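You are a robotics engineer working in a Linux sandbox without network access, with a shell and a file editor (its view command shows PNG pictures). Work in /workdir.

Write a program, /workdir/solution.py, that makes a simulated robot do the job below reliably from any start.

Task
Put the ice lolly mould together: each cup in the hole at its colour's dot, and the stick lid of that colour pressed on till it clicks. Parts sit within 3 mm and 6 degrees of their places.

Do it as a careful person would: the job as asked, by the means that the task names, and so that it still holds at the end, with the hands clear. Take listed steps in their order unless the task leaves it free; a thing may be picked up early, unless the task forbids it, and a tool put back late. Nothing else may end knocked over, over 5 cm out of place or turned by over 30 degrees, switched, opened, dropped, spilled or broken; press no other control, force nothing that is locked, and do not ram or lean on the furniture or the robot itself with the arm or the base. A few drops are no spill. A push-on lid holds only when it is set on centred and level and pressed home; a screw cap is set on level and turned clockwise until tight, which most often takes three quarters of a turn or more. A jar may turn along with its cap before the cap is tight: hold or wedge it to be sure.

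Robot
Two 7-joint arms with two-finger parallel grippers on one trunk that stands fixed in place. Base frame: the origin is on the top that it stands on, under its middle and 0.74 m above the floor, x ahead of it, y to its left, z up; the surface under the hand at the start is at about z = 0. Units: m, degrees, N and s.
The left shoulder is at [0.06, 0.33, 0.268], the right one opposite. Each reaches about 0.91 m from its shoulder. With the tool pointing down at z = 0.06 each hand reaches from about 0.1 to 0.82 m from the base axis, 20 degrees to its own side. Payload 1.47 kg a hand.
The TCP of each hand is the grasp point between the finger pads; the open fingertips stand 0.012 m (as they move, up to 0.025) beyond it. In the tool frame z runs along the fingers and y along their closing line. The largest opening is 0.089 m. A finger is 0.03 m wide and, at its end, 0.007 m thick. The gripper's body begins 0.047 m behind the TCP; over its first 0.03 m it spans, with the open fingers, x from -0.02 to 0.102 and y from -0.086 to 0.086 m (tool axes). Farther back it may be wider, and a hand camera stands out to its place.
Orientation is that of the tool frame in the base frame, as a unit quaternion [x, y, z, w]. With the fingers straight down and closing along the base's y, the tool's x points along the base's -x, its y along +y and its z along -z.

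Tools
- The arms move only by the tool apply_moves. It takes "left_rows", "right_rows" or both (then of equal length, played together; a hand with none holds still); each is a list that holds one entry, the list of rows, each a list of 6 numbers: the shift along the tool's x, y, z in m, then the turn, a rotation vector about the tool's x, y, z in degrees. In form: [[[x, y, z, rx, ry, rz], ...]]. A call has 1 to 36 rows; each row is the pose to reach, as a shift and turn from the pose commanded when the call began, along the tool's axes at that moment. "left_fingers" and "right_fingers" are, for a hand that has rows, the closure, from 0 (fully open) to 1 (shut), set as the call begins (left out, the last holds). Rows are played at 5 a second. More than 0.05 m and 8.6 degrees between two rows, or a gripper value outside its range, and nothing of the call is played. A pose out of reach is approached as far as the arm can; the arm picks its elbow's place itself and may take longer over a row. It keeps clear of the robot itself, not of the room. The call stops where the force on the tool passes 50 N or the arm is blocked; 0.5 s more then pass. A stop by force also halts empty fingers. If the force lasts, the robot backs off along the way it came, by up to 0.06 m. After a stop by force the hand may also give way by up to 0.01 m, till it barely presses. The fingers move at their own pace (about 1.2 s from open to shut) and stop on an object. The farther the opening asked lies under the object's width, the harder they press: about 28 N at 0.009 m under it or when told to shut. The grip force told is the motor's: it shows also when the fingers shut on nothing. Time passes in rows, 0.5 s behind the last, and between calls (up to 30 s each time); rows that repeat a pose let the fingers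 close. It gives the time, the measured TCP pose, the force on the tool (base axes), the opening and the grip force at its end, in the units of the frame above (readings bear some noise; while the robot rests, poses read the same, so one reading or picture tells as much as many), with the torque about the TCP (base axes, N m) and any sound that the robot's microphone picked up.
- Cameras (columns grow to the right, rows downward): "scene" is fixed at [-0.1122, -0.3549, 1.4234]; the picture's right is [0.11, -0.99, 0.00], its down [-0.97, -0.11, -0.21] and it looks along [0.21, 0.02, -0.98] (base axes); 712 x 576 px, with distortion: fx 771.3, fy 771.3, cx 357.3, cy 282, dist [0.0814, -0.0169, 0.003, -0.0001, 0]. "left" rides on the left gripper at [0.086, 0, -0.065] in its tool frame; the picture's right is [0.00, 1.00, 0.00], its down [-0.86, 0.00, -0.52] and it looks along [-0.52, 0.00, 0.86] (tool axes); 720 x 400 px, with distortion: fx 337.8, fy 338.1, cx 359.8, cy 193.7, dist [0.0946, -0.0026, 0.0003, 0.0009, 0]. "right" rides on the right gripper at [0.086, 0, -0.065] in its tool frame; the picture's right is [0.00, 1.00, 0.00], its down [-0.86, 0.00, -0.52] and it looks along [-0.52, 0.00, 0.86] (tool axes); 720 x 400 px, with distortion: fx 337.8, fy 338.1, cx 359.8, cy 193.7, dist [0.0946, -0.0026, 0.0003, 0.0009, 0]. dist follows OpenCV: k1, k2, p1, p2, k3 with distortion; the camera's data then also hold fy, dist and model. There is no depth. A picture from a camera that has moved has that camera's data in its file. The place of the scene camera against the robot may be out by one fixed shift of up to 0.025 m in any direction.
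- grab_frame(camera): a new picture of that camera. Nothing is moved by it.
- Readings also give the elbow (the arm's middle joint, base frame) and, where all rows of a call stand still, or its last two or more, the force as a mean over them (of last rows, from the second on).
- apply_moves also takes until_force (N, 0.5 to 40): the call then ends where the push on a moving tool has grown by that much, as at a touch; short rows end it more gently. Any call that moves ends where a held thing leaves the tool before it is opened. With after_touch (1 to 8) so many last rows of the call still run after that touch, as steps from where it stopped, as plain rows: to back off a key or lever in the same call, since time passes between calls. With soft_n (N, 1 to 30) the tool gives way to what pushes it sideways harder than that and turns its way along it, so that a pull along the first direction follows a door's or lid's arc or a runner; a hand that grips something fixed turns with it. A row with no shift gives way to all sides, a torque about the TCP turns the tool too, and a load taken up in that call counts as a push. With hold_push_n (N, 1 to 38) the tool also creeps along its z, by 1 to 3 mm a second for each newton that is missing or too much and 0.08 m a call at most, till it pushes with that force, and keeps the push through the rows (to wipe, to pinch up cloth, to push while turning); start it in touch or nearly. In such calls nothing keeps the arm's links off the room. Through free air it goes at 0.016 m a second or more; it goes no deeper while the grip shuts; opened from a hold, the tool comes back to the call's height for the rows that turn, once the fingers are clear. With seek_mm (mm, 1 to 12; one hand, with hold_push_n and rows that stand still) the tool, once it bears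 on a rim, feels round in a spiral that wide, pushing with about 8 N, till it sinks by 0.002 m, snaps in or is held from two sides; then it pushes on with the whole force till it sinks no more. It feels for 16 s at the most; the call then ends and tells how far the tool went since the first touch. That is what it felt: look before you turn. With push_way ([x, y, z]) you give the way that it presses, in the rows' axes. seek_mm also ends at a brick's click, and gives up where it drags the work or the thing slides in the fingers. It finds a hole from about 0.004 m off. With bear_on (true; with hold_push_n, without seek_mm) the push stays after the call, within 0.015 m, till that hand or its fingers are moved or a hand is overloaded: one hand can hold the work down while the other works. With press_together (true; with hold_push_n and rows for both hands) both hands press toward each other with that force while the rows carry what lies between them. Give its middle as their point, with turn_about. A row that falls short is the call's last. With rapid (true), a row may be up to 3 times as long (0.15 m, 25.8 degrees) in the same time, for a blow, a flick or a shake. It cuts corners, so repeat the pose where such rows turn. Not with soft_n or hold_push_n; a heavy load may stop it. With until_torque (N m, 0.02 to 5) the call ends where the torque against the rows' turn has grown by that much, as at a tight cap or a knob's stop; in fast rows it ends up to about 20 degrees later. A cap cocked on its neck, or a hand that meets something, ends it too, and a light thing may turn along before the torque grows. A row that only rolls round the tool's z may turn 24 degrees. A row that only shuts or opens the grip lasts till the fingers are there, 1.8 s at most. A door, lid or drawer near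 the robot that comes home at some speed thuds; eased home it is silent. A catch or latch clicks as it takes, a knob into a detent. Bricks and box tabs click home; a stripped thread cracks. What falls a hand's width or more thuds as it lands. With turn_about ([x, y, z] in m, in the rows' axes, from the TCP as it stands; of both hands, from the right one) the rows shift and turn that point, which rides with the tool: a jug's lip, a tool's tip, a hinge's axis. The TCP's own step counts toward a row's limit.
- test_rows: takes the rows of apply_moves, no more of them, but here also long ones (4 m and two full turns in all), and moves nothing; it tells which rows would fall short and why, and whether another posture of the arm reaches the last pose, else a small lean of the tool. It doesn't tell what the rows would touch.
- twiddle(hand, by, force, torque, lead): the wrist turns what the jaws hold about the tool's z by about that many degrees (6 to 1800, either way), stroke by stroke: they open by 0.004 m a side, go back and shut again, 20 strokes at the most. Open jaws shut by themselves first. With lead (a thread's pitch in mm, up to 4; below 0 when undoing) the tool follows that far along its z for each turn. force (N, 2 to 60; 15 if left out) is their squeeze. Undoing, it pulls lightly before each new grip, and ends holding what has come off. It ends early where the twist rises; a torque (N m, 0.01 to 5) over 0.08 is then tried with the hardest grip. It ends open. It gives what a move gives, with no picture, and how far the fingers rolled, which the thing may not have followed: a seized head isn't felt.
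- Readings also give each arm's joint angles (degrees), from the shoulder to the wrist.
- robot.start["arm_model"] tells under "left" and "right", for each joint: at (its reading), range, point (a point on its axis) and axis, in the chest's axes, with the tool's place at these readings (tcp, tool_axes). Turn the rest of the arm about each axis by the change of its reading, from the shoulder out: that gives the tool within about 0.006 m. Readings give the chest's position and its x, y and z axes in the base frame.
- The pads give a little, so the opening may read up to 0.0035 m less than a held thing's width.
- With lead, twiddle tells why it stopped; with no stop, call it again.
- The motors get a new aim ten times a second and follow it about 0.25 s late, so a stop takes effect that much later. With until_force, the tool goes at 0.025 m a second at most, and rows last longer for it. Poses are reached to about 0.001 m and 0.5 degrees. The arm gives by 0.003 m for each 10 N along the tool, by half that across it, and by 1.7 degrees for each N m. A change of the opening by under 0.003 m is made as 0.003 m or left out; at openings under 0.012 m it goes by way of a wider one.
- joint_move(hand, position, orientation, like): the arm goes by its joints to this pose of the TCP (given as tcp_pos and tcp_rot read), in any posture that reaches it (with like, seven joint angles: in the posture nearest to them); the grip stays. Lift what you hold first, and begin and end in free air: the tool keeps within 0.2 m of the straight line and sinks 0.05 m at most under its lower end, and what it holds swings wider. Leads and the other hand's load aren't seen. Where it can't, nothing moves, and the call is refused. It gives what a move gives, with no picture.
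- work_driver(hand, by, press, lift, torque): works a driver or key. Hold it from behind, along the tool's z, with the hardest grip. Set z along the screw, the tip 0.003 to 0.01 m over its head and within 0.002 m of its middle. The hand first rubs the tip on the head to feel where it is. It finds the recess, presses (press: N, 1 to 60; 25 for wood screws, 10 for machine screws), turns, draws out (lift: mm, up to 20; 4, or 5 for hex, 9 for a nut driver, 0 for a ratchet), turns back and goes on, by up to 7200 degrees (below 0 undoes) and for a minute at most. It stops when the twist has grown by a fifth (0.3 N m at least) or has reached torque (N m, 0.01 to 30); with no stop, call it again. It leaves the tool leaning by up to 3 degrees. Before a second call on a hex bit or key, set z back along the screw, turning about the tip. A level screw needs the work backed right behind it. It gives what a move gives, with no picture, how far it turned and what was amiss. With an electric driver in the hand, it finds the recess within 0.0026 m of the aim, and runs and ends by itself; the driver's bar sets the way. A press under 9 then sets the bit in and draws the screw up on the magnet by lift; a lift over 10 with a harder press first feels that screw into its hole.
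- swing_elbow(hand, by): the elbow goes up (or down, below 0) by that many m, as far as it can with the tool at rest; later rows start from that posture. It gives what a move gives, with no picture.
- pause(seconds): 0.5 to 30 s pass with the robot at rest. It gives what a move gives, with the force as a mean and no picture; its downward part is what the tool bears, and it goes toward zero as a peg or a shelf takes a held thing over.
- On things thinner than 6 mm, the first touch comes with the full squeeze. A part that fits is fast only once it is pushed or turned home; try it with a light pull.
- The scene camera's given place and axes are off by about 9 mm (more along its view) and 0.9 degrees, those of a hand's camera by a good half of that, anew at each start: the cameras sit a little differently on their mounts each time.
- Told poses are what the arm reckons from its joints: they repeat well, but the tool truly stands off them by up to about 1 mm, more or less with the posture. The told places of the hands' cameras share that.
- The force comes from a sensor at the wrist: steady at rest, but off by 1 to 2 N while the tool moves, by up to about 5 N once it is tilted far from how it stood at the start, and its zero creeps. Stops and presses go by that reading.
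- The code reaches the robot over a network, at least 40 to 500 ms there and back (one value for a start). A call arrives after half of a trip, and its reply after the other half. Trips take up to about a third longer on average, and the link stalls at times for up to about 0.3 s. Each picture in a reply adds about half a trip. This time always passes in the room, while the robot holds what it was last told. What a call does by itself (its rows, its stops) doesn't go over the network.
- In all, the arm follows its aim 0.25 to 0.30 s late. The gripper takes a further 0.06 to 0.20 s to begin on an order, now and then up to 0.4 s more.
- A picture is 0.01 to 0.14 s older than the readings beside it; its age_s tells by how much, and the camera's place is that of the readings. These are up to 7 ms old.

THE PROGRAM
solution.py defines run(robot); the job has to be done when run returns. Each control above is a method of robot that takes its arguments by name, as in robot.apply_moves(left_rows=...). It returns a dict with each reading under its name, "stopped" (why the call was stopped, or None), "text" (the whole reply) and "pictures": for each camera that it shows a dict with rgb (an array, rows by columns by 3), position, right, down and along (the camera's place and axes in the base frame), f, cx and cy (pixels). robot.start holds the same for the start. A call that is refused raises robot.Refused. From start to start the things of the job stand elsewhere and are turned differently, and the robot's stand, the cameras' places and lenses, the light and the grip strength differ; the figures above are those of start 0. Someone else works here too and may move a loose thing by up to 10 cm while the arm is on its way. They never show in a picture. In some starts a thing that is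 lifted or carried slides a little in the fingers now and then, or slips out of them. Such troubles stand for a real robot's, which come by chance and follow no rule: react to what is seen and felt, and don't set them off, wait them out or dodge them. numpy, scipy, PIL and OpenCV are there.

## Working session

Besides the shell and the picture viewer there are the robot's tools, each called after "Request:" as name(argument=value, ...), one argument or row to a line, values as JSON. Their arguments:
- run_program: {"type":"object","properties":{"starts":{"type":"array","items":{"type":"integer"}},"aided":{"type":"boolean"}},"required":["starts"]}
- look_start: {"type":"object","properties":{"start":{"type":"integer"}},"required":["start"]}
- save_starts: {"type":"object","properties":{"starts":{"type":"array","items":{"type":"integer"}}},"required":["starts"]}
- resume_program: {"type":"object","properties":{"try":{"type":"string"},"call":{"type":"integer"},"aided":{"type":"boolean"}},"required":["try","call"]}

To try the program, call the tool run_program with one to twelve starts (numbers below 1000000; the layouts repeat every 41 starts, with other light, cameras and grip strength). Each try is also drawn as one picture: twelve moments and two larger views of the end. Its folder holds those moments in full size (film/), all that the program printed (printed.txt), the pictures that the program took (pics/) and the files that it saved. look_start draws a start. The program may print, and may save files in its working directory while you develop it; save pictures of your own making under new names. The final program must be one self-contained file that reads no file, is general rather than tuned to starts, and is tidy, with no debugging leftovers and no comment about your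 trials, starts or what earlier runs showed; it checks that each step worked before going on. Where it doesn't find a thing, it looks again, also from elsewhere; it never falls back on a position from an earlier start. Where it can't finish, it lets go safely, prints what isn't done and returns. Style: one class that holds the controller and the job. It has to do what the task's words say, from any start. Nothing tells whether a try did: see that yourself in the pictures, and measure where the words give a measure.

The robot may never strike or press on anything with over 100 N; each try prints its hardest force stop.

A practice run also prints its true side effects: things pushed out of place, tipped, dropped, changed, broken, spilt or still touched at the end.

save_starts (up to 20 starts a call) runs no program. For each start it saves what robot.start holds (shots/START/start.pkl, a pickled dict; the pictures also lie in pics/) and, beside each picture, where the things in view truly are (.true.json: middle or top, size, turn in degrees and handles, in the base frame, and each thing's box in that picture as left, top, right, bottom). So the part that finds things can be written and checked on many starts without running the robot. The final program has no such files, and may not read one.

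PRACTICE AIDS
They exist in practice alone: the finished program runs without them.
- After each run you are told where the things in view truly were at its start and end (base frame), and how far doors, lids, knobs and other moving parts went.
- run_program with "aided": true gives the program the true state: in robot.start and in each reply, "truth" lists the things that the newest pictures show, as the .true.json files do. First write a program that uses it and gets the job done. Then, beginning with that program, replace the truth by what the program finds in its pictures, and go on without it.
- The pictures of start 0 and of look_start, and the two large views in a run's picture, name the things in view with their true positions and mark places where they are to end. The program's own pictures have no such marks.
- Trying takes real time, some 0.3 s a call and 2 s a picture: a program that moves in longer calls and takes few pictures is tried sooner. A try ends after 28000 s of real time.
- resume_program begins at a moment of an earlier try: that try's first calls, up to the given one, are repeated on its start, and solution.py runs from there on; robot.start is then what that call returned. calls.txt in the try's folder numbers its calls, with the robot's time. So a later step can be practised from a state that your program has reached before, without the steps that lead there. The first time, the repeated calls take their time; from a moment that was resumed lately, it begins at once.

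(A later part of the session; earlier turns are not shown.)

Request:
resume_program(
  try="027_start7018",
  call=537,
  aided=true,
)

```text
start 7018: the program ran to its end; ended at 974 s after 0 calls; force stops 0; side effects: none; picture: runs/028_start7018/film.png
truly, at the start (base frame, m): lolly stand middle [0.294, -0.009, 0.033], turned -117.0 degrees; red lolly cup middle [0.336, 0.19, 0.048], turned -83.0 degrees; yellow lolly cup middle [0.151, 0.211, 0.043], turned 163.0 degrees; blue lolly cup middle [0.395, 0.284, 0.048], turned -83.0 degrees; green lolly cup middle [0.405, 0.199, 0.048], turned -83.0 degrees; purple lolly cup middle [0.325, 0.275, 0.048], turned -83.0 degrees; orange lolly cup middle [0.093, -0.013, 0.043], turned 125.0 degrees; red stick lid middle [0.309, -0.185, 0.02], turned -123.0 degrees; yellow stick lid middle [0.331, -0.389, 0.054], turned -76.0 degrees; blue stick lid middle [0.276, -0.453, 0.052], turned 94.0 degrees; green stick lid middle [0.059, -0.129, 0.02], turned -80.0 degrees; purple stick lid middle [0.422, -0.313, 0.054], turned 171.0 degrees; orange stick lid middle [0.31, -0.305, 0.054], turned -76.0 degrees; leaflet middle [0.605, 0.042, 0.133], turned -90.0 degrees; stick block middle [0.32, -0.347, 0.028], turned -76.0 degrees; cup drainer middle [0.33, 0.233, 0.012], turned -83.0 degrees
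truly, at the end (base frame, m): lolly stand middle [0.294, -0.008, 0.033], turned -117.0 degrees; red lolly cup middle [0.351, 0.037, 0.054], turned 63.0 degrees; yellow lolly cup middle [0.32, -0.023, 0.054], turned -118.0 degrees; blue lolly cup middle [0.289, -0.084, 0.054], turned 63.0 degrees; green lolly cup middle [0.297, 0.065, 0.054], turned -117.0 degrees; purple lolly cup middle [0.265, 0.005, 0.054], turned -117.0 degrees; orange lolly cup middle [0.234, -0.054, 0.054], turned 63.0 degrees; red stick lid middle [0.351, 0.037, 0.087], turned -117.0 degrees; yellow stick lid middle [0.32, -0.023, 0.087], turned -117.0 degrees; blue stick lid middle [0.289, -0.084, 0.087], turned -117.0 degrees; green stick lid middle [0.297, 0.065, 0.087], turned -117.0 degrees; purple stick lid middle [0.265, 0.005, 0.087], turned -117.0 degrees; orange stick lid middle [0.234, -0.054, 0.087], turned 62.0 degrees; cup drainer middle [0.33, 0.233, 0.012], turned -83.0 degrees; leaflet middle [0.605, 0.042, 0.133], turned -90.0 degrees; stick block middle [0.32, -0.347, 0.028], turned -76.0 degrees
{'name': 'lolly stand', 'centre': [0.294, -0.008, 0.033], 'size': [0.22, 0.12, 0.066], 'yaw': -117.0, 'tilt': 0, 'foot_top_z': [0.0, 0.066]}
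{'name': 'red lolly cup', 'centre': [0.351, 0.037, 0.054], 'size': [0.055, 0.034, 0.085], 'yaw': 63.0, 'tilt': 0, 'foot_top_z': [0.011, 0.096]}
{'name': 'yellow lolly cup', 'centre': [0.32, -0.023, 0.054], 'size': [0.055, 0.034, 0.085], 'yaw': -118.0, 'tilt': 0, 'foot_top_z': [0.011, 0.096]}
{'name': 'blue lolly cup', 'centre': [0.289, -0.084, 0.054], 'size': [0.055, 0.034, 0.085], 'yaw': 63.0, 'tilt': 0, 'foot_top_z': [0.011, 0.096]}
{'name': 'green lolly cup', 'centre': [0.297, 0.065, 0.054], 'size': [0.055, 0.034, 0.085], 'yaw': -117.0, 'tilt': 0, 'foot_top_z': [0.011, 0.096]}
{'name': 'purple lolly cup', 'centre': [0.265, 0.005, 0.054], 'size': [0.055, 0.034, 0.085], 'yaw': -117.0, 'tilt': 0, 'foot_top_z': [0.011, 0.096]}
{'name': 'orange lolly cup', 'centre': [0.234, -0.054, 0.054], 'size': [0.055, 0.034, 0.085], 'yaw': 63.0, 'tilt': 0, 'foot_top_z': [0.011, 0.096]}
{'name': 'red stick lid', 'centre': [0.351, 0.037, 0.087], 'size': [0.054, 0.034, 0.092], 'yaw': -117.0, 'tilt': 0, 'foot_top_z': [0.041, 0.133]}
{'name': 'yellow stick lid', 'centre': [0.32, -0.023, 0.087], 'size': [0.054, 0.034, 0.092], 'yaw': -117.0, 'tilt': 0, 'foot_top_z': [0.041, 0.133]}
{'name': 'blue stick lid', 'centre': [0.289, -0.084, 0.087], 'size': [0.054, 0.034, 0.092], 'yaw': -117.0, 'tilt': 0, 'foot_top_z': [0.041, 0.133]}
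{'name': 'green stick lid', 'centre': [0.297, 0.065, 0.087], 'size': [0.054, 0.034, 0.092], 'yaw': -117.0, 'tilt': 0, 'foot_top_z': [0.041, 0.133]}
{'name': 'purple stick lid', 'centre': [0.265, 0.005, 0.087], 'size': [0.054, 0.034, 0.092], 'yaw': -117.0, 'tilt': 0, 'foot_top_z': [0.041, 0.133]}
{'name': 'orange stick lid', 'centre': [0.234, -0.054, 0.087], 'size': [0.054, 0.034, 0.092], 'yaw': 62.0, 'tilt': 0, 'foot_top_z': [0.041, 0.133]}
{'name': 'cup drainer', 'centre': [0.33, 0.233, 0.012], 'size': [0.16, 0.2, 0.024], 'yaw': -83.0, 'tilt': 0, 'foot_top_z': [0.0, 0.024]}
{'name': 'leaflet', 'centre': [0.605, 0.042, 0.133], 'size': [0.42, 0.193, 0.265], 'yaw': -90.0, 'tilt': 0, 'foot_top_z': [0.0, 0.265]}
{'name': 'stick block', 'centre': [0.32, -0.347, 0.028], 'size': [0.16, 0.2, 0.056], 'yaw': -76.0, 'tilt': 0, 'foot_top_z': [0.0, 0.056]}
```

```bash
cd /workdir && head -5 solution.py && cp versions/v027.py solution.py && for d in runs/027_start*; do cmp solution.py $d/solution.py && echo "same as $d"; done && python -c "import solution; print(solution.run, solution.LollyMould)" && wc -l solution.py && tail -4 solution.py && grep -cE "truth|open\(|np\.load|imread|pickle" solution.py; for d in runs/027_start*; do echo "$d: $(tr '\n' '|' < $d/printed.txt)"; done
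```

```text
def run(robot):
    for thing in robot.start["truth"]:
        print(thing)
same as runs/027_start5016
same as runs/027_start7011
same as runs/027_start7012
same as runs/027_start7014
same as runs/027_start7015
same as runs/027_start7017
same as runs/027_start7018
same as runs/027_start7019
same as runs/027_start7020
same as runs/027_start7021
same as runs/027_start7022
same as runs/027_start7023
<function run at 0x7f74f8bb4040> <class 'solution.LollyMould'>
1999 solution.py


def run(robot):
    LollyMould(robot).run()
0
runs/027_start5016: The mould is put together.|
runs/027_start7011: the purple lid has slid in the fingers|The mould is put together.|
runs/027_start7012: The mould is put together.|
runs/027_start7014: the red cup has slipped out of the hand|The mould is put together.|
runs/027_start7015: The mould is put together.|
runs/027_start7017: the left arm was stopped: stopped (left hand): the held thing left the tool; the commanded pose is now the measured one|the blue lid did not go in|the right arm was stopped: stopped (right hand): the held thing left the tool; the commanded pose is now the measured one|The mould is put together.|
runs/027_start7018: The mould is put together.|
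runs/027_start7019: The mould is put together.|
runs/027_start7020: The mould is put together.|
runs/027_start7021: The mould is put together.|
runs/027_start7022: The mould is put together.|
runs/027_start7023: The mould is put together.|
```

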